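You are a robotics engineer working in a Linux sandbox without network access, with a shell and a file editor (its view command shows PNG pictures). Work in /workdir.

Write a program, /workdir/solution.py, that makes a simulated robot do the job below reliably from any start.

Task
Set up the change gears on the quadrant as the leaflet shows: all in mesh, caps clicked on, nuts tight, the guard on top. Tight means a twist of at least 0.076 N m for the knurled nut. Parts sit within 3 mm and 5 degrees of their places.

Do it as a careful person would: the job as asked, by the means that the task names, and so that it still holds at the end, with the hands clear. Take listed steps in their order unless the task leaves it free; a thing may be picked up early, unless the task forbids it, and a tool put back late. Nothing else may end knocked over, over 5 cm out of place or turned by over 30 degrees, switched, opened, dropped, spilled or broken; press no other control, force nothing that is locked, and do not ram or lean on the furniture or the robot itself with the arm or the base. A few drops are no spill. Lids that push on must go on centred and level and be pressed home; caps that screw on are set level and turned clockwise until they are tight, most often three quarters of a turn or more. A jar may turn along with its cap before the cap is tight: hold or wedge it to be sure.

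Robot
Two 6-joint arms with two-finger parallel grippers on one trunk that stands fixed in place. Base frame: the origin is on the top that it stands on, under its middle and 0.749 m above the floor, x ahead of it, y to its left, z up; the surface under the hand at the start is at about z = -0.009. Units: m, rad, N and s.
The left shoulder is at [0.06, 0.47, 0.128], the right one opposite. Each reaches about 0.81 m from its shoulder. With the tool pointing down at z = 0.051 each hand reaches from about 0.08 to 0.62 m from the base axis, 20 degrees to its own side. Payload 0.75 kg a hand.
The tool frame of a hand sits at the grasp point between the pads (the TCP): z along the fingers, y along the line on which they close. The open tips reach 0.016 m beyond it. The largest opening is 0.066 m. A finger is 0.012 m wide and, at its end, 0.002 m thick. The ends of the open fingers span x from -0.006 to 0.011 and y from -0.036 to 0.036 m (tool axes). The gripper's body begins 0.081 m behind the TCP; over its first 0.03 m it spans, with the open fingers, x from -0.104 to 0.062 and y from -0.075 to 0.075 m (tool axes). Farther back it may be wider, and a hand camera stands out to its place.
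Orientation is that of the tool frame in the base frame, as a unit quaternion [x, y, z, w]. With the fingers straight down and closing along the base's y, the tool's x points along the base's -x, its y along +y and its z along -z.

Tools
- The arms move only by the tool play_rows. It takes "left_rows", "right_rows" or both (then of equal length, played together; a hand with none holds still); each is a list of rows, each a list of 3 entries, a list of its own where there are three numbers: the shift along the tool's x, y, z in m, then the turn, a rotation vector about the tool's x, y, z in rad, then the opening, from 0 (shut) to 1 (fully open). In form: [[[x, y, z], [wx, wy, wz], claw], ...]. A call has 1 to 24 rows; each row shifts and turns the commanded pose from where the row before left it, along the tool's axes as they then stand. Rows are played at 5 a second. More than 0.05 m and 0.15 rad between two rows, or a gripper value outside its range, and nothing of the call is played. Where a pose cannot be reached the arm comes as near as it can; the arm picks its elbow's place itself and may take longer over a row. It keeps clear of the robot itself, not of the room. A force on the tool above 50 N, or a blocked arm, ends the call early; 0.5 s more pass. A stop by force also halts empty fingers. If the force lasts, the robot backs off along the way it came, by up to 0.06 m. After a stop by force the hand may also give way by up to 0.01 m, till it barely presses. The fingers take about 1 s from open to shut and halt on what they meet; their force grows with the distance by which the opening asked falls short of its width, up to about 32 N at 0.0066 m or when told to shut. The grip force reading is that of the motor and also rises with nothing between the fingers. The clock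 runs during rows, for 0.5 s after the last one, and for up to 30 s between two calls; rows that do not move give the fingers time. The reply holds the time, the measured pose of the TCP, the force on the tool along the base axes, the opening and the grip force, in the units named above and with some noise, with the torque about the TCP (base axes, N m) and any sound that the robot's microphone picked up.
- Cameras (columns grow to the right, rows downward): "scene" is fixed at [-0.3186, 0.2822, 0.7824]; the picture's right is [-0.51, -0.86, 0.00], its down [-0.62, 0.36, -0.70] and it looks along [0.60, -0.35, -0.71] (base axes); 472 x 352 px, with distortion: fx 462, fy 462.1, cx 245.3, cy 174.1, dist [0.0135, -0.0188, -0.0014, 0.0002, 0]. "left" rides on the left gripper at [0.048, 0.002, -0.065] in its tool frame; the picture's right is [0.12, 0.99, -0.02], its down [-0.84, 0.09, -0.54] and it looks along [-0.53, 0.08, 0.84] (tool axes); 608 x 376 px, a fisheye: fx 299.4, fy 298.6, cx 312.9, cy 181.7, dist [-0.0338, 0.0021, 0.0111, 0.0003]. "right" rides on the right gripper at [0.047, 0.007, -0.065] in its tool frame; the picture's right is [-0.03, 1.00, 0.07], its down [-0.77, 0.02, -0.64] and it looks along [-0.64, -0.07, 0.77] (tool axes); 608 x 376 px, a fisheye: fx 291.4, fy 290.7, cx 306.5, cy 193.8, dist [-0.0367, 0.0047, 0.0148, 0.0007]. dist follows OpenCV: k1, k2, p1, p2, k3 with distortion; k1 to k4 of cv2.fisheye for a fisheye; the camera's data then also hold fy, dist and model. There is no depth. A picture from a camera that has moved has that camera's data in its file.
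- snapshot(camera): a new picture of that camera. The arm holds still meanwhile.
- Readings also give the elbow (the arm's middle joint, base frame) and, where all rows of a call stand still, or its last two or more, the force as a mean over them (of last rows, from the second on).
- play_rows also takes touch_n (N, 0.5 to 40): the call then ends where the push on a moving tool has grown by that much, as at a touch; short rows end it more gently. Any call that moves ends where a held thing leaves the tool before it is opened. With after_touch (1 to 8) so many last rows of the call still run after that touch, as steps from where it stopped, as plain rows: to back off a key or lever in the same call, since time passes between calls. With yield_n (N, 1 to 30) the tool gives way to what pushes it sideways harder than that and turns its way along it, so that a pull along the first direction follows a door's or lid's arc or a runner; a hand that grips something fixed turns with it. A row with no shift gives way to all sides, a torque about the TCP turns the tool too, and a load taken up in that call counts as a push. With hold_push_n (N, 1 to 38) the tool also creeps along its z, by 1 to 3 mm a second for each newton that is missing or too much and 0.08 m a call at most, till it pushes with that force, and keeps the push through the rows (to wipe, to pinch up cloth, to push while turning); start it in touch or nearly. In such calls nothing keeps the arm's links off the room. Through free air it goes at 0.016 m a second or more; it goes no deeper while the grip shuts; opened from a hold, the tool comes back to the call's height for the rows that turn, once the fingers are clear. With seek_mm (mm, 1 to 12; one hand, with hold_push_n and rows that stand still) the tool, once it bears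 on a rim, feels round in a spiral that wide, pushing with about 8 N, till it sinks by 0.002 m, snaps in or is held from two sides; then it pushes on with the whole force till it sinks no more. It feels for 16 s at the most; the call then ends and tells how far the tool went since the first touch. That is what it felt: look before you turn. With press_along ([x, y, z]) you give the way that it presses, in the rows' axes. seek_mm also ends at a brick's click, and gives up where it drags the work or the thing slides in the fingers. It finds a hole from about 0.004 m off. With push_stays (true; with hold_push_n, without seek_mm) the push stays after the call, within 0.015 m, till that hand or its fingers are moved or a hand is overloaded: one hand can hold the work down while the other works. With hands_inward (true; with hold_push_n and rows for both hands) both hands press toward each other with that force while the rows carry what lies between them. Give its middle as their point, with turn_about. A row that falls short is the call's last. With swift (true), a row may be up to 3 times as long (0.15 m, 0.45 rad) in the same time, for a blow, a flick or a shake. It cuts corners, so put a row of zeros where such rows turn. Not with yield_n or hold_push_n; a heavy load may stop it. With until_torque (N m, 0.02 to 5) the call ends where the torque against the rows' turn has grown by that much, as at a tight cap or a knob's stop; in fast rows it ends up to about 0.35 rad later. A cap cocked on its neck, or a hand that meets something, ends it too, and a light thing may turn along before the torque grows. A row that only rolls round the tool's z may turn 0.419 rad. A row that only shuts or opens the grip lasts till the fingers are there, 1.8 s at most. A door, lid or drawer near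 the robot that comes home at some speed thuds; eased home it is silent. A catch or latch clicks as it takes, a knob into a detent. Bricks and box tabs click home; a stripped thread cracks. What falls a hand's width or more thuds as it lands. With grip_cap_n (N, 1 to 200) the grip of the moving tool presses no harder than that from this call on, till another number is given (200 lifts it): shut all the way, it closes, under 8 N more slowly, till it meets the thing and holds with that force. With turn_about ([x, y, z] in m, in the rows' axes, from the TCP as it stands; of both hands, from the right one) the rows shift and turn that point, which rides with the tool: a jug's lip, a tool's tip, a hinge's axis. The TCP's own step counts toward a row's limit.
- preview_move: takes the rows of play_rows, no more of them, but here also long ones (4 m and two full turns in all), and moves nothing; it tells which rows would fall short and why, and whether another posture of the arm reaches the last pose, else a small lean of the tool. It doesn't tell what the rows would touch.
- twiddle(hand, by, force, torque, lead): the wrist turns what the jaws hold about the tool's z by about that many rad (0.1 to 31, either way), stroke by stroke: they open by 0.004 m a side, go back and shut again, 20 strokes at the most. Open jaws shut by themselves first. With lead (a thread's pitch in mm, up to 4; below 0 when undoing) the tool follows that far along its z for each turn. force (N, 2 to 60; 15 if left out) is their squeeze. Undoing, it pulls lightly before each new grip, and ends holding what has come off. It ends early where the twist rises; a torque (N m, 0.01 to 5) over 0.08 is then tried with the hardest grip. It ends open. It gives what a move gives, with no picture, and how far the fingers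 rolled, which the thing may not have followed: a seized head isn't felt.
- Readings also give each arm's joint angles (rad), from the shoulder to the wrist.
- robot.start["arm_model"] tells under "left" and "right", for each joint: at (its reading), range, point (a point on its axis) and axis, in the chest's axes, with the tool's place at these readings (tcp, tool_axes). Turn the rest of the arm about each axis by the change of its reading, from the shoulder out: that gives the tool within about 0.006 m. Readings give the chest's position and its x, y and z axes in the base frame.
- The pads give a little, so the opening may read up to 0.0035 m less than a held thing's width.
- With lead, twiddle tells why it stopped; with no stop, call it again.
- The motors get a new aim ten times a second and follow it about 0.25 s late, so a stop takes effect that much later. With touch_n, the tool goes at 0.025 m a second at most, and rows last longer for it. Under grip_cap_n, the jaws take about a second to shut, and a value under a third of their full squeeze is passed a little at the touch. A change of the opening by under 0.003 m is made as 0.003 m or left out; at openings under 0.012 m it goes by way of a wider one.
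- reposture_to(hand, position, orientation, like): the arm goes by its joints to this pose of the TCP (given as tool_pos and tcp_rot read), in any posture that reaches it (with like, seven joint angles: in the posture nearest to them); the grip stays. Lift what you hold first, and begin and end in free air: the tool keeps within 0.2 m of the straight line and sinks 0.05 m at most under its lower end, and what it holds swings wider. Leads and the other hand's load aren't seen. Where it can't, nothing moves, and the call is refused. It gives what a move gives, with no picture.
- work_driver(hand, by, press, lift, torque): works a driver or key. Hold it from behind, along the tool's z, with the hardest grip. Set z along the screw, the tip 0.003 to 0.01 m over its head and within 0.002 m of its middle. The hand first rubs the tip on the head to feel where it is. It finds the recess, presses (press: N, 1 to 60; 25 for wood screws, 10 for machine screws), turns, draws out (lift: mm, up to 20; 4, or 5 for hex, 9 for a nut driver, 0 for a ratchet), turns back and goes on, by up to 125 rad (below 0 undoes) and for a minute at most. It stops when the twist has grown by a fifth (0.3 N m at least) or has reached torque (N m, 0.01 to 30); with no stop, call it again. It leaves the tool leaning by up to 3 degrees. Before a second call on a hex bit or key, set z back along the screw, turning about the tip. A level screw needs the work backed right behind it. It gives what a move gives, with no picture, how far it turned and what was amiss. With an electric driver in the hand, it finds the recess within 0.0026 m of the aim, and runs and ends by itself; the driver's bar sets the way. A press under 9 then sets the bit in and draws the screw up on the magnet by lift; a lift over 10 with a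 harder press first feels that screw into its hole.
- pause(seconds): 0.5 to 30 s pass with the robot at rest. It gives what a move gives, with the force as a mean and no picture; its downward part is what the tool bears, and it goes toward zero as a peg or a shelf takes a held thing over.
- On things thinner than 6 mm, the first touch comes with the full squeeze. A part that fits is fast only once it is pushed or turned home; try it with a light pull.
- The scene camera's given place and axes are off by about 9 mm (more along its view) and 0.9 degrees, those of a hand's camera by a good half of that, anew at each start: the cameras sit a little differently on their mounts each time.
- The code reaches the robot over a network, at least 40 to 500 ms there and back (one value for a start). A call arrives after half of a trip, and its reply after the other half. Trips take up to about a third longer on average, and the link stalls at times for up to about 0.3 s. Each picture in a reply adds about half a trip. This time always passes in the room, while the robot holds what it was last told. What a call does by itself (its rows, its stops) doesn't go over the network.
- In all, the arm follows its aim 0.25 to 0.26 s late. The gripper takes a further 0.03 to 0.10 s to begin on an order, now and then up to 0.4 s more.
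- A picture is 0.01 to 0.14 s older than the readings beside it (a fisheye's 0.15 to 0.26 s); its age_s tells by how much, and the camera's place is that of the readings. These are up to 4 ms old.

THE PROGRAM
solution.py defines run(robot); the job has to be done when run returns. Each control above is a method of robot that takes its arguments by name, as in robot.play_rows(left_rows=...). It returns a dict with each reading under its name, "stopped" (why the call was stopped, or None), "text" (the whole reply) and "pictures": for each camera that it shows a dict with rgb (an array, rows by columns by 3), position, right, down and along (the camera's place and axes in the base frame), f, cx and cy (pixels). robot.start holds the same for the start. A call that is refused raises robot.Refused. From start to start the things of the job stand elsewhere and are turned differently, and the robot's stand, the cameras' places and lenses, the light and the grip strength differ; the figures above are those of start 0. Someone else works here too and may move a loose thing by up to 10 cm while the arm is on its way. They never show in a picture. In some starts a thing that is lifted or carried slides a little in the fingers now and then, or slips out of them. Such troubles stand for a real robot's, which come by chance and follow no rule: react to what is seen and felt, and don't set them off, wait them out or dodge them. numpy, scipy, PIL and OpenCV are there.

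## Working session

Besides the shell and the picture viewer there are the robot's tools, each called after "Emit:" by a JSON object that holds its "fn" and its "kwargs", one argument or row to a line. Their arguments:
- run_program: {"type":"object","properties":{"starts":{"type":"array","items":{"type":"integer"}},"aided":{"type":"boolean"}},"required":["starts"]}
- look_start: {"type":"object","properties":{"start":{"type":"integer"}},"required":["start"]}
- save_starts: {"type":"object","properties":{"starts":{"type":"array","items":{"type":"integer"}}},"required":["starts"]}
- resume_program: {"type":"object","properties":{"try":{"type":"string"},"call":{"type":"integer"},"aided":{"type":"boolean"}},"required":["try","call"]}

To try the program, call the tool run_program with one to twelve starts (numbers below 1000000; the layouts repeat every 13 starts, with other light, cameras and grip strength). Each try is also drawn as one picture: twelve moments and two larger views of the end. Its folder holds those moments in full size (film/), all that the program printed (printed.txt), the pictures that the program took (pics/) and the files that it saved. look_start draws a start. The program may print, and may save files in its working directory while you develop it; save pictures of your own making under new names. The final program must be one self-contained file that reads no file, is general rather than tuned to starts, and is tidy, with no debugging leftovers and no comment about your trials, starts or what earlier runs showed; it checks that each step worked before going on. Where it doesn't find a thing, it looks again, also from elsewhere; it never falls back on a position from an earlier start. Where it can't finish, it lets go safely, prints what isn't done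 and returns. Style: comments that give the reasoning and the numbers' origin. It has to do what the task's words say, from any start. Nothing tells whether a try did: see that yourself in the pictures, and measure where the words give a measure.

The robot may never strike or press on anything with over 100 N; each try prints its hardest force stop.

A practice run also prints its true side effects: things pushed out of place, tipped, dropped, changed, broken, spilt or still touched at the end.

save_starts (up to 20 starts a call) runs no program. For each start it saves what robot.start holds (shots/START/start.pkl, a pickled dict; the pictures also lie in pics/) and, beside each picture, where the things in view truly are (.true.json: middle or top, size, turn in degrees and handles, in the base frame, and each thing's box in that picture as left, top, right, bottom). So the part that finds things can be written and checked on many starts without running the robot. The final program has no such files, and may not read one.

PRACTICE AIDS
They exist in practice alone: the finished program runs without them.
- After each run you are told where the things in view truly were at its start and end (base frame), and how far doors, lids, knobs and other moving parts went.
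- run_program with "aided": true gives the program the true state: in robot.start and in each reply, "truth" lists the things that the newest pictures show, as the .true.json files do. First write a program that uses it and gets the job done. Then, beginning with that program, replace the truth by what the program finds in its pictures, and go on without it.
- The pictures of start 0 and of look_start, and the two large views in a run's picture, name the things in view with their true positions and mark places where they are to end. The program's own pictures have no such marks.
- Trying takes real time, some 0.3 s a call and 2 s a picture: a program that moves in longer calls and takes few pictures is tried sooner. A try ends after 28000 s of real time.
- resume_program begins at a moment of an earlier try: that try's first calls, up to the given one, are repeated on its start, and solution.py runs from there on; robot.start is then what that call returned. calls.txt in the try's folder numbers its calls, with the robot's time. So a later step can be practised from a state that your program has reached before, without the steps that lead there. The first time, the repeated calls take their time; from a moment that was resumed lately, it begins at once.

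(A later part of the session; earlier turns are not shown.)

```bash
cd /workdir && cmp solution.py /tmp/final_060.py && sed -n 520,1000p solution.py
```

```text
def wheel(colour, teeth):
    pitch = teeth * MODULE
    return Kind(f"{colour} wheel", [Ring(BORE, pitch, 0, WHEEL_HEIGHT, outlined=False)],
                [*keyed_bore(), toothing(teeth)],
                [circle(BORE, WHEEL_HEIGHT), circle(pitch - 0.5, WHEEL_HEIGHT)],
                (pitch + 2 * MODULE, 6.3, 3.7), teeth)


def rounded_rectangle(width, length, radius, z):
    corners = np.array([(1, 1), (-1, 1), (-1, -1), (1, -1)]) * [width / 2 - radius,
                                                                length / 2 - radius]
    edges = []
    for k in range(4):
        out = turn(z=k * np.pi / 2)[:2, 0] * radius
        edges += [circle(2 * radius, z, *corners[k], (k * np.pi / 2, (k + 1) * np.pi / 2), 3),
                  path([(*(corners[i] + out), z) for i in (k - 1, k)], False, 3)]
    return np.vstack(edges)


def key_top():
    corners = [(BARREL / 2, -1), (KEY_REACH, -1), (KEY_REACH, 1), (BARREL / 2, 1)]
    return [(x, y * KEY_WIDTH / 2, KEY_TOP) for x, y in corners]


def key_edges():
    uprights = [path([(x, y, FLANGE_HEIGHT), (x, y, z)], False) for x, y, z in key_top()[1:3]]
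    return np.vstack([path(key_top(), False, 0.5, 0.3), *uprights])


BLACK, RED, GOLD = wheel("black", 24), wheel("red", 30), wheel("gold", 18)
GREEN, SILVER, BLUE = wheel("green", 38), wheel("silver", 20), wheel("blue", 36)
COLLAR = Kind("collar", [Ring(BORE, 24, 0, 9.6)],
              [*keyed_bore(), circle(23.1, 10), circle(24, 9.4, spacing=2), circle(23.8, 0.4)],
              [circle(BORE, 10), circle(24, 10)], (24, 6.3, 3.7))
SLEEVE = Kind("sleeve", [Ring(8.8, BARREL, 0, 23.5), Ring(8.8, 21, 0, 3.2),
                         Block(key_top() + [(x, y, 0) for x, y, _ in key_top()])],
              [circle(*rim, spacing=0.8) for rim in
               [(8.4, 23.3), (9.7, 24), (12.7, 24), (BARREL, 23.3),
                (20.9, 3.1), (20.3, 0), (9, 0)]],
              [circle(8.6, 23.3), circle(13.4, 23.3)], (BARREL, 15.5, 8.5))
CAP = Kind("cap", [Ring(6.4, 19, 0, 9.5), Ring(0, 16.2, 9.5, 11)],
           [circle(16.2, 11), circle(19, 9.4), circle(19, 0.3), circle(6.4, 0, spacing=0.4)],
           [circle(19.1, 10)], (19, 6.5, 3.7))
NUT = Kind("nut", [Ring(7.5, 26, 11, 20.1), Ring(7.5, 18, 0, 11)],
           [circle(*rim) for rim in
            [(6.8, 19.8), (8, 20.8), (24.9, 20.7), (26, 11.2), (17.3, 0), (8, 0)]],
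           [circle(6.8, 20.3), circle(25.3, 20.3)], (26, 16, 9))

POST_Y, POST_TOP, PIN_TOP = 110, 64, 77
SHEET = rounded_rectangle(72.3, 242.5, 12, 4)
GUARD = Kind("guard", [Ring(0, 26, 17, 26.2), Ring(0, 23, 26.2, 28), Ring(0, 10, 4, 17)],
             [circle(26, 26.2), circle(26, 17), SHEET], [circle(26, 26.5)], (26, 21.5, 9))
GUARD.clear = True

STOCK = {SLEEVE: 4, BLACK: 1, RED: 1, GOLD: 1, GREEN: 1, SILVER: 1, BLUE: 1, COLLAR: 2, CAP: 2,
         NUT: 2, GUARD: 1}

# The quadrant: its y axis runs along it, from the leadscrew's end to the spindle's, which is on
# the left as one reads its lettering. The studs zigzag by 24 degrees, half a millimetre farther
# apart than the wheels' pitch circles need.
PLATE_WIDTH, PLATE_LENGTH, PLATE_TOP = 104, 256, 14
STUDS = [(-8.5, 62.0), (8.1, 24.75), (-9.1, -14.0), (8.1, -52.65)]
STUD_TOPS = [45, 46, 46, 45]
RIM = rounded_rectangle(PLATE_WIDTH, PLATE_LENGTH, 14, 12.6)
QUADRANT = Shape(
    [Block(list(itertools.product((-50, 50), (-122, 122), (0, 12.6))))]
    + [Ring(0, 13.8, PLATE_TOP, POST_TOP, 0, y) for y in (POST_Y, -POST_Y)]
    + [Ring(0, 8, PLATE_TOP, top, *stud, outlined=False) for stud, top in zip(STUDS, STUD_TOPS)],
    [RIM] + [circle(13.8, PLATE_TOP, 0, y) for y in (POST_Y, -POST_Y)])


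# ------------------------------------------------------------------------------------------------
# The bench's wood grain as a map. The arms' readings are off by up to a centimetre and some
# degrees, the fits are good for a few tenths of a millimetre; so every picture is placed by the
# grain, in the "bench frame": about the base frame, but with z = 0 on the bench.
# ------------------------------------------------------------------------------------------------

CELL = 0.8 * MM                         # what one pixel covers at the survey's height
MAP_AREA = np.array([(-0.2, -0.8), (0.72, 0.8)])
PATCH = 12                              # half the side of a patch that is matched, in cells


def to_cells(places):
    return np.round(places / CELL).astype(int)


def cells_to_points(cells, z=0.0):
    return np.concatenate([cells * CELL, np.full(cells.shape[:-1] + (1,), z)], -1)


def ground_grid(picture, z=0.0, area=MAP_AREA):
    """The cells of an area that a picture sees at a slant of up to 56 degrees: the first one's
    index, their pixels at this height, and a weight that falls with the distance."""
    height = picture.eye[2] - z
    low, high = to_cells(np.clip(picture.eye[:2] + [[-1.5 * height], [1.5 * height]], *area))
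    # Every third cell is projected; the lens bends too little between them to matter.
    count = (high - low) // 3
    points = cells_to_points(low + 1 + 3 * np.indices(count).transpose(1, 2, 0), z)
    pixels = cv2.resize(np.float32(picture.project(points)), None, fx=3, fy=3)
    distance = cv2.resize(np.float32(norm(points - picture.eye, axis=2)), None, fx=3, fy=3)
    weight = (distance < 1.78 * height) * np.float32(0.2 ** 3 * height) / distance ** 4
    return low, pixels, weight


def hue_of(picture):
    """Two colour ratios for each pixel that don't depend on the exposure."""
    return -np.diff(np.log(blur(picture.rgb, 1.2) + 10), axis=2)


class Grain:
    """A view of the wood's grain from straight above; low is the index of its first cell."""

    def __init__(self, low, image, weight):
        self.low, self.image, self.weight = low, image, weight

    @classmethod
    def of(cls, picture, wood_hue):
        low, pixels, weight = ground_grid(picture)
        grey = cv2.cvtColor(picture.rgb, cv2.COLOR_RGB2GRAY)
        # Wood is what has the bench's hue, from washed out by glare to deepened by shade.
        hue, strength = hue_of(picture), norm(wood_hue)
        depth = hue @ np.float32(wood_hue / strength ** 2)
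        off_hue = abs(hue @ np.float32(wood_hue[::-1] * [1, -1] / strength))
        wood = (depth > 0.45) & (depth < 1.7) & (off_hue < 0.14) & (blur(grey, 1.5) > 50)
        wood = cv2.morphologyEx(np.uint8(wood), cv2.MORPH_CLOSE, np.ones((5, 5))) * picture.clear
        wood = cv2.erode(wood, np.ones((9, 9)), borderValue=0)
        weight *= sample(wood, pixels, cv2.INTER_NEAREST)
        valid = np.float32(weight > 0)
        pixels_per_cell = picture.focal[0] * CELL / picture.eye[2]
        grey = sample(blur(grey, 0.35 * pixels_per_cell), pixels, cv2.INTER_CUBIC)
        light = np.log(grey.clip(0) + 30)
        shading = blur(light * valid, 5) / (blur(valid, 5) + 1e-3)
        # The grain is within 5 percent of the shading; stronger edges belong to things.
        return cls(low, np.tanh((blur(light, 0.9) - shading) / 0.06) * valid, weight)

    @classmethod
    def merged(cls, grains):
        low, high = to_cells(MAP_AREA)
        whole = cls(low, *np.zeros((2, *(high - low)), np.float32))
        for grain in grains:
            region = whole.region(grain.low, grain.image.shape)
            whole.image[region] += grain.image * grain.weight
            whole.weight[region] += grain.weight
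        whole.image /= whole.weight + 1e-6
        return whole

    def region(self, low, size):
        return tuple(slice(a, a + n) for a, n in zip(low - self.low, size))

    def around(self, cell, half):
        """The square of the image about a cell, if this view covers that cell."""
        index = cell - self.low
        if min(*index, *(self.image.shape - index - 1)) >= half and self.weight[tuple(index)]:
            return self.image[self.region(cell - half, [2 * half + 1] * 2)]
        return None

    def marks(self, count):
        """The cells of its clearest knots and specks."""
        inside = cv2.erode(np.uint8(self.weight > 0), np.ones((15, 15)))
        found = cv2.goodFeaturesToTrack(self.image, count, 0.002, 9, mask=inside, blockSize=7)
        return [] if found is None else found[:, 0, ::-1].astype(int) + self.low

    def match(self, marks, other, reach):
        """Where its marks lie in the other view, up to reach cells away. Gives the points in this
        view and in that, and for each pair a matrix that keeps of a miss only what the patch can
        tell: along a streak of the grain it tells little."""
        pairs = []
        for cell in marks:
            patch, field = self.around(cell, PATCH), other.around(cell, PATCH + reach)
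            if patch is None or field is None:
                continue
            likeness = cv2.matchTemplate(field + DITHER[:len(field), :len(field)], patch,
                                         cv2.TM_CCOEFF_NORMED)
            _, best, _, (j, i) = cv2.minMaxLoc(likeness)
            if best < 0.65 or not (0 < i < 2 * reach and 0 < j < 2 * reach):
                continue
            _, di, dj, ii, jj, ij = PEAK_FIT @ likeness[i - 1:i + 2, j - 1:j + 2].ravel()
            sharpness, axes = np.linalg.eigh(-np.array([[2 * ii, ij], [ij, 2 * jj]]))
            likeness[max(0, i - 4):i + 5, max(0, j - 4):j + 5] = 0
            if sharpness[0] < 0.004 or likeness.max() > best - 0.07:
                continue
            peak = np.array([i, j]) - reach + axes @ (axes.T @ [di, dj] / sharpness)
            pairs.append((cell, cell + peak, (axes * np.sqrt(sharpness / (1.05 - best))).T))
        here, there, trust = (np.array([pair[k] for pair in pairs]) for k in range(3))
        return (cells_to_points(here.reshape(-1, 2)), cells_to_points(there.reshape(-1, 2)),
                trust.reshape(-1, 2, 2))


# Faint noise, so that blank parts of a view are like nothing; and the least-squares fit of a
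# paraboloid to 3 x 3 values.
DITHER = np.float32(np.random.default_rng(0).normal(0, 0.003, (160, 160)))
PEAK_FIT = np.linalg.pinv([[1, i, j, i * i, j * j, i * j] for i in (-1, 0, 1) for j in (-1, 0, 1)])


def bench_motion(picture, pixels):
    """Where pixels' rays meet the bench (n, 2), and how that moves with a step of the camera."""
    points = picture.on_bench(pixels)
    levers = points - picture.eye
    motion = motion_of(levers)
    return points[:, :2], motion[:, :2] - (levers[:, :2] / levers[:, 2:])[..., None] * motion[:, 2:]


# ------------------------------------------------------------------------------------------------
# Where a hand truly is
# ------------------------------------------------------------------------------------------------

# How large an arm's lasting errors may be: the pose of its foot, the joints' zeros, the sag of
# shoulder and elbow for each metre of lever, and the pose of the hand on the wrist.
ERROR_SPREAD = np.r_[[0.004, 0.004, 0.012], [0.01] * 3, [0.03] * 6, [0.04] * 2, [0.003] * 3,
                     [0.01] * 3]
# The play changes from move to move: one figure for each joint, then a step of the hand for
# whatever the joints don't explain.
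PLAY_SPREAD = np.r_[0.003, 0.003, 0.004, 0.006, 0.006, 0.012, [0.0005] * 3, [0.002] * 3]


class Calibration:
    """Turns an arm's joint readings into the true pose of its hand in the bench frame."""

    def __init__(self, side, start):
        self.side = side
        self.errors = np.zeros(len(ERROR_SPREAD))
        given = Picture(start["pictures"][side]).pose
        self.mount = inv(forward(side, read_joints(side, start))) @ given
        self.wood_hue = None

    def ends(self, errors):
        """The poses that come before and after the nominal arm."""
        foot = shift(*shoulder(self.side))
        return nudged(foot, errors[:6]) @ inv(foot), nudged(np.eye(4), errors[14:])

    @staticmethod
    def bend(q, errors):
        """By how much the joints truly differ from their readings."""
        outer = FOREARM * np.sin(q[1] + q[2])
        whole = outer + UPPER_ARM * np.sin(q[1] + CRANK)
        return errors[6:12] + [0, errors[12] * whole, errors[13] * outer, 0, 0, 0]

    def hand(self, q, play, errors=None):
        errors = self.errors if errors is None else errors
        foot, wrist = self.ends(errors)
        pose = foot @ forward(self.side, q + self.bend(q, errors) + play[:6]) @ wrist
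        return nudged(pose, play[6:])

    def joints(self, hand, play):
        """The readings at which the hand has this pose."""
        foot, wrist = self.ends(self.errors)
        q = inverse(self.side, inv(foot) @ nudged(hand, -play[6:]) @ inv(wrist)) - play[:6]
        return q - self.bend(q - self.bend(q, self.errors), self.errors)

    def find_mount(self, pictures, gap):
        """The camera's pose on the hand is given only to some millimetres. Fits it to the dark
        fingers, which stand out alone in the mean of many pictures."""
        view = copy.copy(pictures[0])
        light = np.log(blur(np.mean([p.rgb.mean(2) for p in pictures], 0), 0.6) + 40)
        hand, given = Thing(Shape([], [fingers(gap).edges]), np.eye(4)), self.mount
        stiffness = np.diag(np.repeat([0.005, 0.005], 3) ** -2.0)
        for reach in (40, 30, 30, 20, 12, 8, 5, 3, 2, 2):
            view.pose = self.mount
            points, normals = hand.outline(view)
            offsets = np.arange(-reach - 1, reach + 1.1, 0.25)
            pixels = view.project(points)
            rise = np.diff(sample(light, pixels[:, None] + normals[:, None] * offsets[:, None],
                                  cv2.INTER_CUBIC))
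            edges = pixels + normals * (offsets[smooth_rows(rise).argmax(1)] + 0.125)[:, None]
            for _ in range(4):
                misses = ((view.project(points) - edges) * normals).sum(1, keepdims=True)
                rows = -normals[:, None] @ view.flow(points) @ motion_of(points - view.eye)
                matrix, vector = robust_sums(misses, rows, reach / 5)
                vector += stiffness @ step_between(given, view.pose)
                view.pose = nudged(view.pose, -np.linalg.solve(matrix + stiffness, vector))
            self.mount = view.pose


class Shot(Picture):
    """A picture with the arm's readings, from which its pose is worked out."""

    def __init__(self, data, calibration, q, gap, play):
        super().__init__(data)
        self.calibration, self.q = calibration, q
        self.hand = Thing(fingers(gap), None)
        self.set_play(play)

    def set_play(self, play):
        self.play = play
        self.hand.pose = self.calibration.hand(self.q, play)
        self.pose = self.hand.pose @ self.calibration.mount

    def play_rows(self):
        known = self.calibration
        return jacobian(lambda play: known.hand(self.q, play) @ known.mount, self.play)

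    def error_rows(self):
        known = self.calibration
        return jacobian(lambda e: known.hand(self.q, self.play, e) @ known.mount, known.errors)

    def grain(self):
        return Grain.of(self, self.calibration.wood_hue)

    def locate(self, bench, fixed, others):
        """Corrects the play by the bench's grain and by the edges of a fixed thing."""
        chain, expected = self.play_rows(), self.play
        stiffness = np.diag(PLAY_SPREAD ** -2)
        for reach, tolerances in [(14, [4, 2, 1, 0.5]), (3, [0.5, 0.3]), (2, [0.25, 0.25])]:
            if reach > 2:
                grain = self.grain()
                here, there, trust = grain.match(grain.marks(200), bench, reach)
                pixels = self.project(here)
            edges = reach < 4 and Edges(self, fixed, [self.hand, *others], reach)
            for tolerance in tolerances:
                points, rows = bench_motion(self, pixels)
                misses = (trust @ (points - there[:, :2])[..., None])[..., 0]
                matrix, vector = robust_sums(misses, trust @ rows, tolerance * MM)
                if edges:
                    more = edges.sums(-motion_of(edges.points() - self.eye), 2 * tolerance)
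                    matrix, vector = matrix + more[0], vector + more[1]
                matrix = chain.T @ matrix @ chain + stiffness
                vector = chain.T @ vector + stiffness @ (self.play - expected)
                self.set_play(self.play - np.linalg.solve(matrix, vector))


def tie_points(shots, reach, partners):
    """Marks of the grain that pairs of shots share: the shots' numbers, the pixels, the trust."""
    grains = [shot.grain() for shot in shots]
    marks = [grain.marks(120) for grain in grains]
    ties = []
    for i, grain in enumerate(grains):
        shared = [sum(other is not grain and other.around(m, 0) is not None for m in marks[i][::3])
                  for other in grains]
        for j in np.argsort(shared)[::-1][:partners]:
            here, there, trust = grain.match(marks[i], grains[j], reach)
            if j != i and len(here) >= 4:
                ties.append((i, j, shots[i].project(here), shots[j].project(there), trust))
    return ties


def adjust(shots, ties, tolerances):
    """Bundle adjustment: finds the arms' errors and each shot's play with which the shots agree
    about the tie points. Gives the median of what disagreement is left."""
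    arms = list(dict.fromkeys(shot.calibration for shot in shots))
    first_play = len(arms) * len(ERROR_SPREAD)
    spread = np.r_[np.tile(ERROR_SPREAD, len(arms)), np.tile(PLAY_SPREAD, len(shots))]
    error_rows = [np.kron([arm is shot.calibration for arm in arms], shot.error_rows())
                  for shot in shots]
    chain = np.hstack([np.vstack(error_rows), block_diag(*[shot.play_rows() for shot in shots])])
    for tolerance in tolerances:
        matrix, vector, left = np.zeros((6 * len(shots),) * 2), np.zeros(6 * len(shots)), []
        for i, j, pixels_i, pixels_j, trust in ties:
            points_i, rows_i = bench_motion(shots[i], pixels_i)
            points_j, rows_j = bench_motion(shots[j], pixels_j)
            misses, rows = points_i - points_j, np.dstack([rows_i, -rows_j])
            # Misses count as angles; else the best fit would shrink the whole scene.
            rows[..., [2, 8]] -= misses[..., None] / (shots[i].eye[2] + shots[j].eye[2])
            sums = robust_sums((trust @ misses[..., None])[..., 0], trust @ rows, tolerance)
            index = np.r_[6 * i:6 * i + 6, 6 * j:6 * j + 6]
            matrix[np.ix_(index, index)] += sums[0]
            vector[index] += sums[1]
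            left += list(norm(misses, axis=1))
        state = np.concatenate([arm.errors for arm in arms] + [shot.play for shot in shots])
        state -= np.linalg.solve(chain.T @ matrix @ chain + np.diag(spread ** -2),
                                 chain.T @ vector + state / spread ** 2)
        for arm, errors in zip(arms, state[:first_play].reshape(len(arms), -1)):
            arm.errors = errors
        for shot, play in zip(shots, state[first_play:].reshape(len(shots), -1)):
            shot.set_play(play)
    return np.median(left)


def map_bench(shots, gap):
    """Calibrates the arms from their survey shots, places these and gives the map of the grain."""
    for arm in {shot.calibration for shot in shots}:
        own = [shot for shot in shots if shot.calibration is arm]
        arm.errors = np.zeros(len(ERROR_SPREAD))
        arm.find_mount(own, gap)
        for shot in own:
            shot.set_play(shot.play)
        clear = own[0].mask_without([own[0].hand])
        arm.wood_hue = np.median([hue_of(shot)[clear > 0][::50] for shot in own], (0, 1))
        for shot in own:
            shot.clear = clear
    for reach, partners, tolerances in [(45, 8, [10, 10, 5, 5, 2, 2, 1, 1]),
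                                        (14, 8, [3, 2, 1, 1, 0.5, 0.5]),
                                        (4, 14, [0.6, 0.4, 0.3, 0.3])]:
        left = adjust(shots, tie_points(shots, reach, partners), np.array(tolerances) * MM)
    if left > 0.8 * MM:
        raise Trouble(f"the survey's pictures disagree about the bench by {left / MM:.1f} mm")
    return Grain.merged(shot.grain() for shot in shots)


# ------------------------------------------------------------------------------------------------
# Finding things. Colours change with the light and the metal parts mirror the room, so things are
# known by their edges.
# ------------------------------------------------------------------------------------------------

SEEN = 0.22     # parts fit with a clarity of 0.29 to 0.8; print and bare wood with up to 0.17
TOOTH_BLUR = 1.3 * MM   # makes a plain rim of teeth that are 4.7 mm apart


def freedom(aside=5 * MM, up=0.0, tilt=0.0, yaw=0.0, size=0.0):
    """How far a fit may be expected to change a pose, and the size."""
    return np.array([aside, aside, up, tilt, tilt, yaw, size]) + 1e-7


def fit(thing, shots, spread, reaches=(4, 2, 1.5), others=()):
    """Moves a thing till its edges lie on those in the shots; gives how clearly they do."""
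    start, size = thing.pose, thing.size
    for reach in reaches:
        views = [Edges(shot, thing, [shot.hand, *others], reach) for shot in shots]
        for tolerance in (reach / 2, reach / 3, reach / 3):
            # Neighbouring edge points share their errors, so they tell a tenth of what it seems.
            matrix = np.diag((spread / 10) ** -2)
            vector = matrix @ np.r_[step_between(start, thing.pose), thing.size - size]
            for edges in views:
                levers = edges.points() - thing.pose[:3, 3]
                sums = edges.sums(np.dstack([motion_of(levers), levers / thing.size]), tolerance)
                matrix, vector = matrix + sums[0], vector + sums[1]
            step = -np.linalg.solve(matrix, vector)
            thing.pose, thing.size = nudged(thing.pose, step[:6]), thing.size + step[6]
    agreement = np.concatenate([edges.agreement() for edges in views] + [np.zeros(10)])
    return agreement.mean()


def shifts(reach, axes=np.eye(3)[:2], step=0.5 * MM):
    """A grid of shifts along some axes."""
    row = np.arange(-reach, reach + step / 2, step)
    return np.array(list(itertools.product(row, repeat=len(axes)))) @ axes


def seek(thing, shots, steps, turns=(0.0,), others=()):
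    """Moves a thing by that of the steps, and turns it about its axis by that of the turns, with
    which its edges show best."""
    start, scores = thing.pose, np.zeros((len(turns), len(steps)))
    for row, angle in zip(scores, turns):
        thing.pose, count = start @ turn(z=angle), 10
        for shot in shots:
            points, normals = thing.outline(shot, [shot.hand, *others])
            if len(points):
                flow = shot.flow(points).transpose(0, 2, 1)
                pixels = shot.project(points)[:, None] + steps @ flow
                seen = sample(shot.showing(thing).edges, pixels)
                row += np.einsum("nkd,nd->k", seen, doubled(normals))
                count += len(points)
        row /= count
    best_turn, best_step = np.unravel_index(scores.argmax(), scores.shape)
    thing.pose = shift(*steps[best_step]) @ start @ turn(z=turns[best_turn])
    return scores.max()


def yaw_freedom(kind):
    """Only teeth and the guard's sheet tell a fit how a part is turned."""
    return 0.05 * bool(kind.teeth or kind is GUARD)


def trial_turns(kind):
    """Turns that cover one pitch of a wheel's teeth, or the doubt about the guard's sheet."""
    if kind is GUARD:
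        return np.arange(-7, 8) * DEG
    return np.arange(-3, 3) / 6 * 2 * np.pi / kind.teeth if kind.teeth else [0.0]


class EdgeMap:
    """The edges that many shots agree on at one height over the bench, on the cells of the map."""

    def __init__(self, shots, z, smoothing, area=MAP_AREA):
        self.low, high = to_cells(area)
        total = np.zeros((*(high - self.low), 2), np.float32)
        weights = np.full(total.shape[:2], 0.1, np.float32)
        for shot in shots:
            if abs(shot.eye[:2] - np.clip(shot.eye[:2], *area)).max() > 1.3 * (shot.eye[2] - z):
                continue
            low, pixels, weight = ground_grid(shot, z, area)
            weight *= sample(shot.clear, pixels, cv2.INTER_NEAREST)
            edges = edge_field(sample(shot.rgb, pixels), smoothing / CELL, 3)
            (i, j), (rows, columns) = low - self.low, weight.shape
            total[i:i + rows, j:j + columns] += edges * weight[..., None]
            weights[i:i + rows, j:j + columns] += weight
        self.image = total / weights[..., None]

    def scan(self, edges, size, yaw=0.0, coarse=1):
        """How well edges fit at each place (every coarse-th cell), up to 1."""
        image = cv2.resize(self.image, None, fx=1 / coarse, fy=1 / coarse,
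```

Emit:
{"fn": "run_program", "kwargs": {
  "starts": [87,88,89]
}}

```text
start 87: the program ran to its end; ended at 1988 s after 1305 calls; force stops 0; side effects: none; picture: runs/062_start87/film.png
truly, at the start (base frame, m): black change wheel middle [0.454, -0.244, -0.004], turned 55.0 degrees; red change wheel middle [0.253, -0.24, -0.004], turned -157.0 degrees; gold change wheel middle [0.343, 0.084, -0.004], turned -24.0 degrees; green change wheel middle [0.3, 0.318, -0.004], turned -157.0 degrees; silver change wheel middle [0.12, 0.108, -0.004], turned 126.0 degrees; blue change wheel middle [0.127, 0.317, -0.004], turned -86.0 degrees; keyed sleeve middle [0.04, -0.333, 0.003], turned 13.0 degrees; keyed sleeve middle [0.332, -0.237, 0.003], turned -165.0 degrees; keyed sleeve middle [0.156, -0.21, 0.003], turned 66.0 degrees; keyed sleeve middle [0.044, -0.27, 0.003], turned 164.0 degrees; spacing collar middle [0.384, 0.157, -0.004], turned 140.0 degrees; spacing collar middle [0.338, -0.152, -0.004], turned -160.0 degrees; gear guard middle [0.431, -0.083, 0.005], turned -88.0 degrees; knurled nut middle [0.049, -0.123, 0.001], turned 106.0 degrees; retaining cap middle [0.089, -0.217, -0.003], turned 94.0 degrees; knurled nut middle [0.142, -0.111, 0.001], turned 38.0 degrees
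truly, at the end (base frame, m): black change wheel middle [0.257, 0.035, 0.014], turned 66.0 degrees; red change wheel middle [0.267, -0.004, 0.014], turned -122.0 degrees; green change wheel middle [0.256, -0.08, 0.014], turned -9.0 degrees; silver change wheel middle [0.267, -0.004, 0.024], turned -123.0 degrees; blue change wheel middle [0.245, -0.039, 0.024], turned -126.0 degrees; keyed sleeve middle [0.257, 0.035, 0.017], turned 67.0 degrees; keyed sleeve middle [0.245, -0.04, 0.017], turned -127.0 degrees; spacing collar middle [0.257, 0.035, 0.024], turned 65.0 degrees; spacing collar middle [0.256, -0.079, 0.024], turned -11.0 degrees; gear guard middle [0.256, -0.027, 0.068], turned -98.0 degrees; knurled nut middle [0.256, -0.08, 0.04], turned -97.0 degrees; retaining cap middle [0.245, -0.04, 0.035], turned 77.0 degrees; knurled nut middle [0.256, 0.035, 0.04], turned 174.0 degrees; retaining cap middle [0.267, -0.004, 0.035], turned -160.0 degrees; clipboard middle [0.478, -0.54, 0.001], turned -109.0 degrees; calculator middle [0.678, 0.384, 0.001], turned -41.0 degrees
The gears are set up: the caps clicked on, the nuts tight and the guard on top.

start 88: the program ran to its end; ended at 2136 s after 1357 calls; force stops 0; side effects: none; picture: runs/062_start88/film.png
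truly, at the start (base frame, m): black change wheel middle [0.087, -0.141, -0.001], turned 55.0 degrees; red change wheel middle [0.267, 0.133, -0.001], turned -18.0 degrees; gold change wheel middle [0.148, 0.09, -0.001], turned -77.0 degrees; green change wheel middle [0.245, 0.444, -0.001], turned -74.0 degrees; silver change wheel middle [0.202, 0.315, -0.001], turned 18.0 degrees; blue change wheel middle [0.363, 0.248, -0.001], turned 67.0 degrees; keyed sleeve middle [0.363, -0.224, 0.005], turned 33.0 degrees; keyed sleeve middle [0.297, -0.205, 0.005], turned -24.0 degrees; keyed sleeve middle [-0.027, -0.122, 0.005], turned 48.0 degrees; keyed sleeve middle [0.184, -0.123, 0.005], turned -97.0 degrees; spacing collar middle [0.17, -0.284, -0.001], turned 83.0 degrees; spacing collar middle [0.169, 0.009, -0.001], turned 69.0 degrees; gear guard middle [0.405, -0.008, 0.007], turned 97.0 degrees; knurled nut middle [0.459, -0.188, 0.004], turned 41.0 degrees; retaining cap middle [0.239, -0.269, -0.001], turned 163.0 degrees; knurled nut middle [0.292, -0.278, 0.004], turned -40.0 degrees
truly, at the end (base frame, m): black change wheel middle [0.225, 0.041, 0.016], turned -44.0 degrees; red change wheel middle [0.243, 0.006, 0.016], turned -107.0 degrees; green change wheel middle [0.249, -0.067, 0.016], turned -117.0 degrees; silver change wheel middle [0.243, 0.007, 0.025], turned -106.0 degrees; blue change wheel middle [0.229, -0.031, 0.025], turned 73.0 degrees; keyed sleeve middle [0.229, -0.031, 0.019], turned 71.0 degrees; keyed sleeve middle [0.243, 0.007, 0.019], turned -104.0 degrees; keyed sleeve middle [0.249, -0.067, 0.019], turned -120.0 degrees; keyed sleeve middle [0.225, 0.041, 0.019], turned -44.0 degrees; spacing collar middle [0.249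, -0.067, 0.025], turned -120.0 degrees; spacing collar middle [0.225, 0.041, 0.025], turned -43.0 degrees; gear guard middle [0.237, -0.017, 0.069], turned 94.0 degrees; knurled nut middle [0.249, -0.067, 0.041], turned -119.0 degrees; retaining cap middle [0.243, 0.007, 0.036], turned -172.0 degrees; knurled nut middle [0.225, 0.041, 0.041], turned -154.0 degrees; retaining cap middle [0.23, -0.032, 0.036], turned 31.0 degrees
The gears are set up: the caps clicked on, the nuts tight and the guard on top.

start 89: the program ran to its end; ended at 1888 s after 1300 calls; force stops 0; side effects: none; picture: runs/062_start89/film.png
truly, at the start (base frame, m): black change wheel middle [0.27, 0.376, 0.002], turned 105.0 degrees; red change wheel middle [0.036, -0.307, 0.002], turned -113.0 degrees; gold change wheel middle [0.169, 0.141, 0.002], turned 63.0 degrees; green change wheel middle [0.412, 0.176, 0.002], turned -125.0 degrees; silver change wheel middle [0.12, -0.018, 0.002], turned -79.0 degrees; blue change wheel middle [0.27, 0.221, 0.002], turned 106.0 degrees; keyed sleeve middle [0.274, -0.295, 0.008], turned -33.0 degrees; keyed sleeve middle [0.182, -0.317, 0.008], turned 171.0 degrees; keyed sleeve middle [0.211, -0.465, 0.008], turned -172.0 degrees; keyed sleeve middle [0.443, -0.189, 0.008], turned 133.0 degrees; spacing collar middle [0.038, 0.217, 0.002], turned -71.0 degrees; spacing collar middle [0.14, -0.101, 0.002], turned 58.0 degrees; gear guard middle [0.375, 0.02, 0.01], turned 130.0 degrees; knurled nut middle [0.21, -0.357, 0.007], turned 44.0 degrees; retaining cap middle [0.134, 0.061, 0.002], turned -168.0 degrees; knurled nut middle [0.068, -0.102, 0.007], turned 76.0 degrees
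truly, at the end (base frame, m): black change wheel middle [0.234, 0.002, 0.019], turned -151.0 degrees; red change wheel middle [0.245, -0.036, 0.019], turned -100.0 degrees; green change wheel middle [0.237, -0.109, 0.019], turned -112.0 degrees; silver change wheel middle [0.246, -0.036, 0.028], turned -106.0 degrees; blue change wheel middle [0.225, -0.071, 0.028], turned -122.0 degrees; spacing collar middle [0.237, -0.109, 0.028], turned -116.0 degrees; spacing collar middle [0.234, 0.002, 0.028], turned -150.0 degrees; gear guard middle [0.235, -0.058, 0.072], turned 83.0 degrees; knurled nut middle [0.237, -0.11, 0.044], turned 90.0 degrees; retaining cap middle [0.225, -0.071, 0.039], turned -165.0 degrees; knurled nut middle [0.234, 0.002, 0.044], turned 118.0 degrees; retaining cap middle [0.246, -0.036, 0.039], turned 80.0 degrees; clipboard middle [0.473, -0.591, 0.007], turned -98.0 degrees; calculator middle [0.639, 0.411, 0.007], turned -77.0 degrees; leaflet middle [0.611, -0.21, 0.138], turned -98.0 degrees
nut on stud 4: a pose is out of the right reach
nut on stud 4: a pose is out of the right reach
The gears are set up: the caps clicked on, the nuts tight and the guard on top.
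```

```bash
cd /workdir && grep -n "reach\"" solution.py; grep -n "out of the" solution.py; sed -n 1230,1700p solution.py
```

```text
1398:            if self.reply["stopped"] or "out of reach" in self.reply["text"]:
1400:                raise Trouble(self.reply["stopped"] or f"a pose is out of the {self.side} reach")
1400:                raise Trouble(self.reply["stopped"] or f"a pose is out of the {self.side} reach")
1697:        """Brings a hand to a pose in free air, once the other is out of the way."""
    return shot


def busy_spots(shots, radius, area, support):
    """The points of an area round which the shots show edges of all directions, best first."""
    step = 4 * MM
    grid = np.mgrid[slice(*area[:, 0], step), slice(*area[:, 1], step), 0.01:0.09:2 * step]
    points = np.moveaxis(grid, 0, -1).reshape(grid.shape[1], -1, 3)
    total, count = 0.0, 0.7
    for shot in shots:
        # At this distance a pixel is about a millimetre.
        edges, sigma = softened(shot, 1.1).edges, 0.8 * radius / MM
        busy = blur(norm(edges, axis=2), sigma) - norm(blur(edges, sigma), axis=2)
        pixels = shot.project(points)
        shown = sample(shot.clear, pixels) * (norm(points - shot.eye, axis=2) < 0.36)
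        total, count = total + shown * np.sqrt(sample(busy, pixels).clip(0)), count + shown
    points, scores = points[total > 0.2 * count], (total / count)[total > 0.2 * count]
    while scores.any():
        spot = points[scores.argmax()]
        low, high = np.add(support(spot), [2 * MM, radius + 6 * MM])
        near = norm(points[:, :2] - spot[:2], axis=1)
        if low < spot[2] < high:
            scores[near < 1.3 * radius] = 0
            yield spot
        else:
            scores[(near < 3 * step) & ((points[:, 2] <= low) | (points[:, 2] >= high))] = 0


def roundness(part, shots, others):
    """Like a fit's clarity, but edges count only as far as others run across them: any straight
    line looks like a wheel that is seen edge on."""
    total, count = 0.0, 10
    for shot in shots:
        edges = Edges(shot, part, [shot.hand, *others], 1.5)
        agreement = edges.agreement()
        total += agreement.sum() - norm(agreement @ doubled(edges.normals))
        count += len(agreement)
    return total / count


def fit_fallen(kind, size, spot, shots, others, support):
    """Fits a part near a spot: its rough shape to blurred edges, first coarsely and then finely,
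    and at last its true shape. Yields how clearly it shows, and the part, for each way to lie."""
    def best_of(middles, step, resting):
        tries = [Thing(kind, middle @ inv(half), size) for middle in middles]
        for one in tries:
            one.pose = raised(one.pose, resting * (flat - heights_of(one).min()))
            one.shape = kind.rough
        steps = shifts((4 + 2 * resting) * step, np.eye(3)[:3 - resting], step)
        scores = [seek(one, soft[step], steps) for one in tries]
        return max(scores), tries[np.argmax(scores)].pose @ half

    shots = facing(Thing(kind, shift(*spot) @ shift(z=-kind.height)), shots, 5)
    half, (flat, _) = shift(z=kind.height * size / 2), support(spot)
    coarse, fine = kind.radius / 6, kind.radius / 17
    scales = [shot.focal[0] / norm(shot.eye - spot) for shot in shots]
    soft = {step: [softened(shot, max(1.1, bool(kind.teeth) * TOOTH_BLUR * scale), step * scale / 2)
                   for shot, scale in zip(shots, scales)] for step in (coarse, fine)}
    for resting, turns in ways_to_lie(kind) if len(shots) > 1 else ():
        _, middle = best_of([shift(*spot) @ one for one in turns], coarse, resting)
        around = [middle @ tilt for tilt in tilts(5 * DEG, 0 if resting else 15 * DEG)]
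        score, middle = best_of(around, fine, resting)
        part = Thing(kind, middle @ inv(half), size)
        seek(part, shots, shifts(1.5 * MM, np.eye(3)[:3 - resting]), trial_turns(kind), others)
        find_turn(part, shots)
        up, tilt = (0.7 * MM, 0.04) if resting else (3 * MM, 0.2)
        clarity = fit(part, shots, freedom(3 * MM, up, tilt, yaw_freedom(kind)), others=others)
        low, high = np.add(support(middle_of(part)), [-3 * MM, 3 * MM])
        if (clarity > 0.2 and low < heights_of(part).min() < high
                and roundness(part, shots, others) > 0.06):
            yield (clarity + score) / 2 * (1 if resting else 0.9), part


def find_fallen(kind, size, shots, others, support, area):
    """The three likeliest poses of a part in an area."""
    shots = [unexplained(shot, others) for shot in shots]
    fits = [found for spot in itertools.islice(busy_spots(shots, kind.radius, area, support), 14)
            for found in fit_fallen(kind, size, spot, shots, others, support)]
    parts = []
    for clarity, part in sorted(fits, key=lambda pair: -pair[0]):
        if clarity > SEEN and not any(overlap(part, other) for other in parts):
            parts.append(part)
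    return parts[:3]


# ------------------------------------------------------------------------------------------------
# Moving an arm
# ------------------------------------------------------------------------------------------------

FULL_GAP = 0.066
FAST, GENTLE, SLOW = 0.03, 0.015, 0.004     # m a row; a row lasts 0.2 s
TURN_LEVER = 0.24                           # a turn counts as a shift at this radius
# The joints' ranges, less room for the motors to lead them; an elbow that is straighter than this
# follows its aim poorly.
JOINT_LOW = np.array([-2.9, -1.7, 0.5, -1.0, 0.35, -2.85])
JOINT_HIGH = np.array([2.9, 1.17, 3.0, 1.0, 2.15, 2.85])
# A joint that turns back sticks for up to 20 mm of the hand's aim. So where it matters, the joints
# always arrive in one sense: that in which they run as the hand comes down, after this run-up.
RUN_UP = np.array([4, 9, 9, 0, -18, 0]) / 1000
ARRIVAL = np.sign(RUN_UP)
BIAS_LIMIT = np.repeat([12 * MM, 2 * DEG], 3)


def lag(q, sense):
    """By how much the joints come to rest off their aims after running in this sense (1 or -1
    each): they sag and they stick, the shoulder the more the farther out the hand is."""
    lever = UPPER_ARM * np.sin(q[1] + CRANK) + FOREARM * np.sin(q[1] + q[2])
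    sag = np.array([0, 41 * lever - 5, 5.5, 0, 3.4, 0])
    friction = np.array([2.6, 23 * lever + 2, 7, 3, 3.7, 3])
    return (sag - sense * friction) / 1000


class Arm:
    """One arm. q are its joints' readings and aim is what its motors were last told."""

    def __init__(self, robot, side):
        self.robot, self.side = robot, side
        self.calibration = Calibration(side, robot.start)
        self.play = np.zeros(len(PLAY_SPREAD))
        self.heard = ""
        self.note(robot.start)
        # At the start the hand is told to point straight down and has sagged at the shoulder.
        sagged = np.clip(self.q[[1, 2, 4]].sum() - np.pi, 0, 0.03)
        self.aim = inverse(side, shift(*forward(side, self.q - sagged * np.array(
            [0, 0.65, 0.1, 0, 0.25, 0]))[:3, 3]) @ DOWN)
        self.bias = np.zeros(6)
        self.opening = FULL_GAP
        self.load = self.grip = None    # the part in the hand, and its pose in the tool frame

    def note(self, reply):
        self.q = read_joints(self.side, reply)
        self.gap = reply[self.side + "_finger_gap"]
        self.push = reply[self.side + "_wrist_force"][2]
        self.twist = reply[self.side + "_torque"][2]
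        self.reply = reply

    def call(self, control, **arguments):
        """Uses a control and listens: a sound is told once, in the next reply of whatever kind."""
        reply = control(**arguments)
        self.heard += str(reply.get("heard", ""))
        return reply

    @property
    def pose(self):
        return self.calibration.hand(self.q, self.play)

    def joints(self, pose):
        return self.calibration.joints(pose, self.play)

    def reaches(self, pose):
        q = self.joints(pose)
        return bool(np.all((JOINT_LOW < q) & (q < JOINT_HIGH)))

    def rows(self, aims, start):
        poses = [forward(self.side, q) for q in (start, *aims)]
        steps = [inv(old) @ new for old, new in zip(poses, poses[1:])]
        return {self.side + "_rows": [[step[:3, 3].tolist(), rotvec(step).tolist(),
                                       float(np.clip(self.opening / FULL_GAP, 0, 1))]
                                      for step in steps]}

    def run(self, aims, **options):
        """Tells the motors these aims, one a row."""
        for first in range(0, len(aims), 24):
            some = aims[first:first + 24]
            try:
                self.note(self.call(self.robot.play_rows, **self.rows(some, self.aim), **options))
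            except self.robot.Refused as refusal:
                raise Trouble(f"the robot refused a move: {refusal}") from refusal
            if self.reply["stopped"] or "out of reach" in self.reply["text"]:
                self.aim, self.bias = self.q, np.zeros(6)   # the robot goes on from where it stands
                raise Trouble(self.reply["stopped"] or f"a pose is out of the {self.side} reach")
            self.aim = some[-1]

    def way(self, start, end, shares):
        """Joint angles at these shares of a way that swings round the shoulder, and along which
        the hand's height and its distance from the shoulder change evenly."""
        ends = [forward(self.side, q)[:3, 3] - shoulder(self.side) for q in (start, end)]
        first, last = np.array([(bearing(place), norm(place[:2]), place[2]) for place in ends])
        aims = []
        for share in shares:
            pose = forward(self.side, start + share * (end - start))
            angle, out, up = first + share * (last - first)
            pose[:3, 3] = shoulder(self.side) + [out * np.cos(angle), out * np.sin(angle), up]
            aims.append(inverse(self.side, pose))
        return aims

    def length(self, start, end):
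        poses = [forward(self.side, q) for q in self.way(start, end, np.linspace(0, 1, 7))]
        steps = np.array([step_between(old, new) for old, new in zip(poses, poses[1:])])
        return 6 * (norm(steps.reshape(-1, 2, 3), axis=2) * [1, TURN_LEVER]).max()

    def glide(self, start, end, stride, **options):
        """Leads the aim from start to end, speeding up and slowing down over two rows, and lets
        the arm come to rest. Jerks would shift the play in its joints."""
        ramp = [0.25, 0.65] if stride > SLOW else []
        speeds = ramp + [1] * max(1, int(self.length(start, end) / stride + 1 - 2 * sum(ramp)))
        speeds += ramp[::-1] + [0]
        lead_in = np.linspace(self.aim, start, int(self.length(self.aim, start) / GENTLE + 1.9))
        self.run([*lead_in[1:], *self.way(start, end, np.cumsum(speeds) / sum(speeds))], **options)

    def aim_for(self, q, sense):
        return inverse(self.side, nudged(forward(self.side, q - lag(q, sense)), self.bias))

    def drive(self, goal, stride):
        """Moves the joints. Each aim first takes up its joint's friction, so all start together."""
        sense = np.clip((goal - self.q) / 0.004, -1, 1)
        self.glide(self.aim_for(self.q, sense), self.aim_for(goal, sense), stride)

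    def move(self, pose, stride=FAST):
        """Moves the hand to a pose of the bench frame, or as near as what it touches lets it."""
        self.drive(self.joints(pose), stride)

    def lower(self, pose, **options):
        """Goes on down to a pose from where the hand has settled."""
        self.glide(self.aim, self.aim_for(self.joints(pose), ARRIVAL), SLOW, **options)

    def learn(self, pose, share=0.7):
        """Makes up in the next moves for what the hand, in free air, has ended off this pose.
        Turns under a degree are left: the robot follows such small ones only by jumps."""
        miss = step_between(self.pose, pose)
        miss[3:] *= norm(miss[3:]) > 1 * DEG
        self.bias = np.clip(self.bias + share * miss, -BIAS_LIMIT, BIAS_LIMIT)
        return miss

    def fly(self, pose, stride=FAST):
        self.move(pose, stride)
        self.learn(pose)

    def settle(self, pose, aside=0.5 * MM, up=1.2 * MM, tries=6):
        """Comes down to a pose in free air, and again while the hand ends off it. Up to 2 mm of a
        miss are chance, so less and less is made up for."""
        bias, goal, misses = self.bias, self.joints(pose), [0.0]
        for count in range(tries):
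            if count or np.any((goal - self.q) * ARRIVAL < abs(RUN_UP) / 4):
                self.drive(goal - RUN_UP, SLOW)
            self.lower(pose)
            misses.append(norm(step_between(self.pose, pose)[:3]))
            sure = misses[-1] > (4 if count else 1.5) * MM
            miss = self.learn(pose, 0.8 if sure else 1 / (2 + count / 2))
            near = norm(miss[:2]) < aside * (1 + count / 5) and abs(miss[2]) < up
            if near and not miss[3:].any():
                break
            if min(misses[-2:]) > 5 * MM:
                self.bias = bias
                raise Trouble(f"the {self.side} hand stays {misses[-1] / MM:.0f} mm off its aim")

    def follow(self, poses, **options):
        """Leads the settled hand through poses, one a row."""
        self.run([self.aim_for(self.joints(pose), ARRIVAL) for pose in poses], **options)

    def stir(self, pose, axis, radius, swing):
        """Leads the hand twice round a pose, and rocks it about the z axis of another pose, so that
        a part that bears on a rim drops in as it passes its place. The wrist does the circling,
        as it sticks least."""
        poses, wrist = [], shift(z=-WRIST_TO_TCP)
        for row in range(1, 23):
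            strength, phase = min(1, row / 8, max(0, 21 - row) / 4), row * np.pi / 3.5
            lean = strength * radius / WRIST_TO_TCP * np.array([np.cos(phase), np.sin(phase)])
            poses.append(swung(pose, axis, strength * swing * np.sin(0.45 * phase))
                         @ wrist @ turn(*lean) @ inv(wrist))
        self.follow(poses)

    def roll_to(self, angle):
        """Rolls the wrist alone, which may go 0.419 rad a row."""
        angles = np.linspace(self.aim[5], angle, int(abs(angle - self.aim[5]) / 0.4) + 2)
        self.run([np.r_[self.aim[:5], a] for a in (*angles[1:], angle)])

    def has_room(self, poses):
        """Whether the robot would let the hand pass through these poses, clear of its own body."""
        stations = [self.aim] + [self.aim_for(self.joints(pose), ARRIVAL) for pose in poses]
        legs = list(zip(stations, stations[1:]))
        lengths = np.array([self.length(*leg) for leg in legs])
        counts = 1 + lengths // max(FAST, lengths.sum() / (24 - len(legs)))
        aims = [aim for leg, count in zip(legs, counts)
                for aim in self.way(*leg, np.arange(1, count + 1) / count)]
        try:
            preview = self.call(self.robot.preview_move, **self.rows(aims, self.aim))
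        except self.robot.Refused:
            return False
        return "short" not in preview["text"]

    def set_fingers(self, opening, **options):
        self.opening = opening
        self.run([self.aim] * 3, **options)

    def shoot(self):
        data = self.call(self.robot.snapshot, camera=self.side)["pictures"][self.side]
        return Shot(data, self.calibration, self.q, self.gap, self.play)


# ------------------------------------------------------------------------------------------------
# What stands where, and how the hands get about among it
# ------------------------------------------------------------------------------------------------

# Where the right hand looks from (x and y in cm) and which way (degrees); the left mirrors it.
# Together they see nearly all of the bench within reach from two sides or more.
SURVEY = [(44, -40, 30), (44, -48, 60), (36, -60, 90), (36, -48, 90), (36, -36, 90), (36, -32, 120),
          (28, -12, 150), (8, -16, 180), (0, -20, 210), (12, -28, 90), (16, -12, 90), (40, -12, 60),
          (30, -4, 90), (38, -8, 30), (40, -18, 10), (27, -6, -10), (16, -16, 30), (4, -16, -30),
          (22, -33, -50), (36, -50, -120), (32, -56, -120), (36, -52, -60)]
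SURVEY_HEIGHTS = 0.15, 0.185
BERTH = 20 * MM     # over what a hand passes; on its way it may sag by half of that
# The robot's own post and its foot, the arms' feet and the plates under these, as columns.
OWN_COLUMNS = ([(0, 0, 0.035, 1), (0, 0, 0.058, 0.09)]
               + [(0.06, y, 0.085, 0.2) for y in (-0.47, 0.47)]
               + [(x, sense * y, 0.014, 0.015) for x in np.linspace(-0.1, 0.148, 17)
                  for y in np.linspace(0.372, 0.572, 14) for sense in (1, -1)])


def upright_hand(x, y, z, yaw):
    return shift(x, y, z) @ turn(z=yaw) @ DOWN


def rest_pose(side):
    return upright_hand(0.35, -0.53 * SIDE[side], 0.18, -0.2 * SIDE[side])


def hub_pose(side):
    """A pose in the open, where the hand can roll right round."""
    return upright_hand(0.27, -0.24 * SIDE[side], 0.15, 0.0)


def hand_balls(arm, gap):
    """Balls that fill the hand and its camera's view of the fingertips, as rows of their middle in
    the tool frame and their radius. The fingers are given by points on their faces, which taper as
    in FINGER_OUTLINE."""
    finger = [(x, out, 16 - up, 0) for up in (0, 3, 6, 10, 14, 18, 23, 28, 34, 40, 47, 54, 62)
              for x in np.linspace(-1.2 - 0.36 * up, 10 + 0.2 * up, 5)
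              for out in (0, 2 + 0.44 * up)]
    balls = [(x, sense * (gap / 2 / MM + out), z, radius)
             for x, out, z, radius in finger for sense in (1, -1)]
    balls += [(x, y, -101, 20) for x in (-88, -55, -20, 12, 45) for y in (-58, -20, 20, 58)]
    eye = arm.calibration.mount[:3, 3]
    view = np.linspace([*eye, 0], [PAD_X, 0, TIP_Z, 6 * MM], 12)[3:8]
    return np.vstack([np.array(balls) * MM, [*eye, 24 * MM], view])


def gaps_between(pose, balls, columns):
    """The sideways and the upward gap from each nearby column (x, y, radius, top) to each ball."""
    middles = apply(pose, balls[:, :3])
    columns = columns[norm(columns[:, :2] - pose[:2, 3], axis=1) - columns[:, 2] < 0.2]
    return (norm(middles[:, None, :2] - columns[:, :2], axis=2) - columns[:, 2] - balls[:, 3:],
            middles[:, 2:] - columns[:, 3] - balls[:, 3:])


def columns_of(thing):
    """Upright columns that enclose a thing, as rows of x, y, radius and top."""
    rings = [(*ring.middle, ring.levels[1], ring.outer) for ring in thing.shape.solids
             if isinstance(ring, Ring)]
    if thing.shape is QUADRANT:
        # The plate with the bolts in its corners, and the pins on the posts.
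        rings += [np.array([x, y, PLATE_TOP + 5 * (abs(x) > 30 and abs(y) > 110), 14]) * MM
                  for x in np.linspace(-38, 38, 5) for y in np.linspace(-114, 114, 17)]
        rings += [np.array([0, y, PIN_TOP, 4]) * MM for y in (POST_Y, -POST_Y)]
    elif thing.shape is GUARD:
        rings += [np.array([x, y, 4, 13]) * MM
                  for x in (-24, 0, 24) for y in np.linspace(-109, 109, 15)]
    elif tilt_of(thing.pose) > 10 * DEG:
        rings = [(*point, 3 * MM) for point in thing.shape.rough.edges[:, :3]]
    elif thing.shape.teeth:
        rings = [(0, 0, thing.shape.height, thing.shape.radius)]
    rings = np.array(rings)
    tops = thing.point(rings[:, :3])
    return np.c_[tops[:, :2], rings[:, 3] * thing.size, tops[:, 2]]


class Workshop:
    """The two arms and what is known of the bench."""

    def __init__(self, robot):
        self.arms = [Arm(robot, side) for side in SIDE]
        self.busy = None                    # the arm that is away from its rest
        self.loose, self.fitted = [], []
        self.grain = self.quadrant = self.fixtures = None
        self.wood = None                    # the map's cells that are bare once the parts are gone
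        self.tours = 0

    @property
    def size(self):
        return self.quadrant.size

    def tour(self, shoot):
        """Takes pictures all over the bench, from well above all that stands on it. The next tour
        takes each from the other height."""
        for arm in self.arms:
            arm.set_fingers(FULL_GAP)
            arm.fly(rest_pose(arm.side))
        shots, self.tours = [], self.tours + 1
        for arm in self.arms:
            sense = SIDE[arm.side]
            for count, (x, y, yaw) in enumerate(SURVEY, self.tours):
                z = SURVEY_HEIGHTS[count % 2]
                pose = upright_hand(x / 100, sense * y / 100, z, sense * yaw * DEG)
                if arm.has_room([pose]):
                    arm.fly(pose)
                    shots.append(shoot(arm))
            arm.fly(rest_pose(arm.side))
        return shots

    def survey(self):
        """Calibrates the arms, maps the bench and finds what stands on it."""
        for _ in range(3):
            try:
                shots = self.tour(Arm.shoot)
                self.grain = map_bench(shots, FULL_GAP)
                self.quadrant = find_quadrant(shots)
                leaflet = [(x + 0.02, y, 0.02, z + 0.01) for x, y, z in find_leaflet(shots)]
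            except Trouble as trouble:
                print(f"survey: {trouble}")
                continue
            self.fixtures = np.vstack([OWN_COLUMNS, columns_of(self.quadrant), leaflet])
            self.wood = np.uint8(self.grain.weight > 0)
            self.loose = find_parts(shots, STOCK, self.size, self.odds)
            for column in itertools.chain(*map(columns_of, self.loose)):
                middle = to_cells(column[:2]) - self.grain.low
                cv2.circle(self.wood, middle[::-1], to_cells(column[2] + 6 * MM), 1, -1)
            return
        raise Trouble("three surveys failed")

    def wood_round(self, place, radius):
        """The share of a circle round a place that is wood."""
        ring = place + circle(2 * radius / MM, 0, spacing=4)[:, :2]
        return np.mean(sample(self.wood, (to_cells(ring) - self.grain.low)[None, :, ::-1]))

    def odds(self, part):
        """Parts stand clear of the fixtures and of each other, with bare wood round them."""
        place = part.pose[:2, 3]
        free = np.all(norm(self.fixtures[:, :2] - place, axis=1) > self.fixtures[:, 2])
        alone = not any(overlap(part, other) for other in self.loose)
        return free * alone * min(1, 0.4 + self.wood_round(place, part.shape.radius + 22 * MM))

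    def look(self, arm):
        """A new picture from a hand, which also corrects where the hand is held to be."""
        shot, held = arm.shoot(), [arm.load] if arm.load else []
        if arm.load:
            arm.load.pose = shot.hand.pose @ arm.grip
        shot.clear = shot.mask_without([shot.hand, self.quadrant, *held])
        shot.locate(self.grain, self.quadrant, [*self.fitted, *held])
        shot.clear = shot.mask_without([shot.hand])
        arm.play = shot.play
        if arm.load:
            arm.load.pose = shot.hand.pose @ arm.grip
        return shot

    def columns(self, but=None):
        return np.vstack([self.fixtures] + [columns_of(part) for part in self.loose + self.fitted
                                            if part is not but])

    def route(self, arm, start, end):
        """The stations of a way up, across and down that clears everything."""
        balls = hand_balls(arm, max(arm.gap, arm.opening))
        if arm.load:
            load = columns_of(Thing(arm.load.shape, np.eye(4), self.size))
            balls = np.vstack([balls, np.c_[apply(arm.grip, load[:, :3]), load[:, 2]]])
        level = [shift(z=max(start[2, 3], end[2, 3]) - pose[2, 3]) @ pose for pose in (start, end)]
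        # Someone may have moved a part into the way; the tallest is 28 mm.
        columns = np.vstack([self.columns(arm.load), [*start[:2, 3], 2.0, 22 * MM]])
        rise = 0.0
        for q in arm.way(*map(arm.joints, level), np.linspace(0, 1, 50)):
            aside, up = gaps_between(arm.calibration.hand(q, arm.play), balls, columns)
            # Tall things are passed by closely if need be; low ones are given a wide berth.
            rise = max(rise, BERTH - up[aside < np.where(up < -0.1, 0, 12 * MM)].min(initial=1))
        first, second = (shift(z=rise) @ pose for pose in level)
        return ([first] * int(first[2, 3] > start[2, 3] + 3 * MM) + [second]
                + [end] * int(second[2, 3] > end[2, 3] + 0.1 * MM))

    def travel(self, arm, pose):
        """Brings a hand to a pose in free air, once the other is out of the way."""
        if self.busy is not arm:
            self.park()
        self.busy = arm
```

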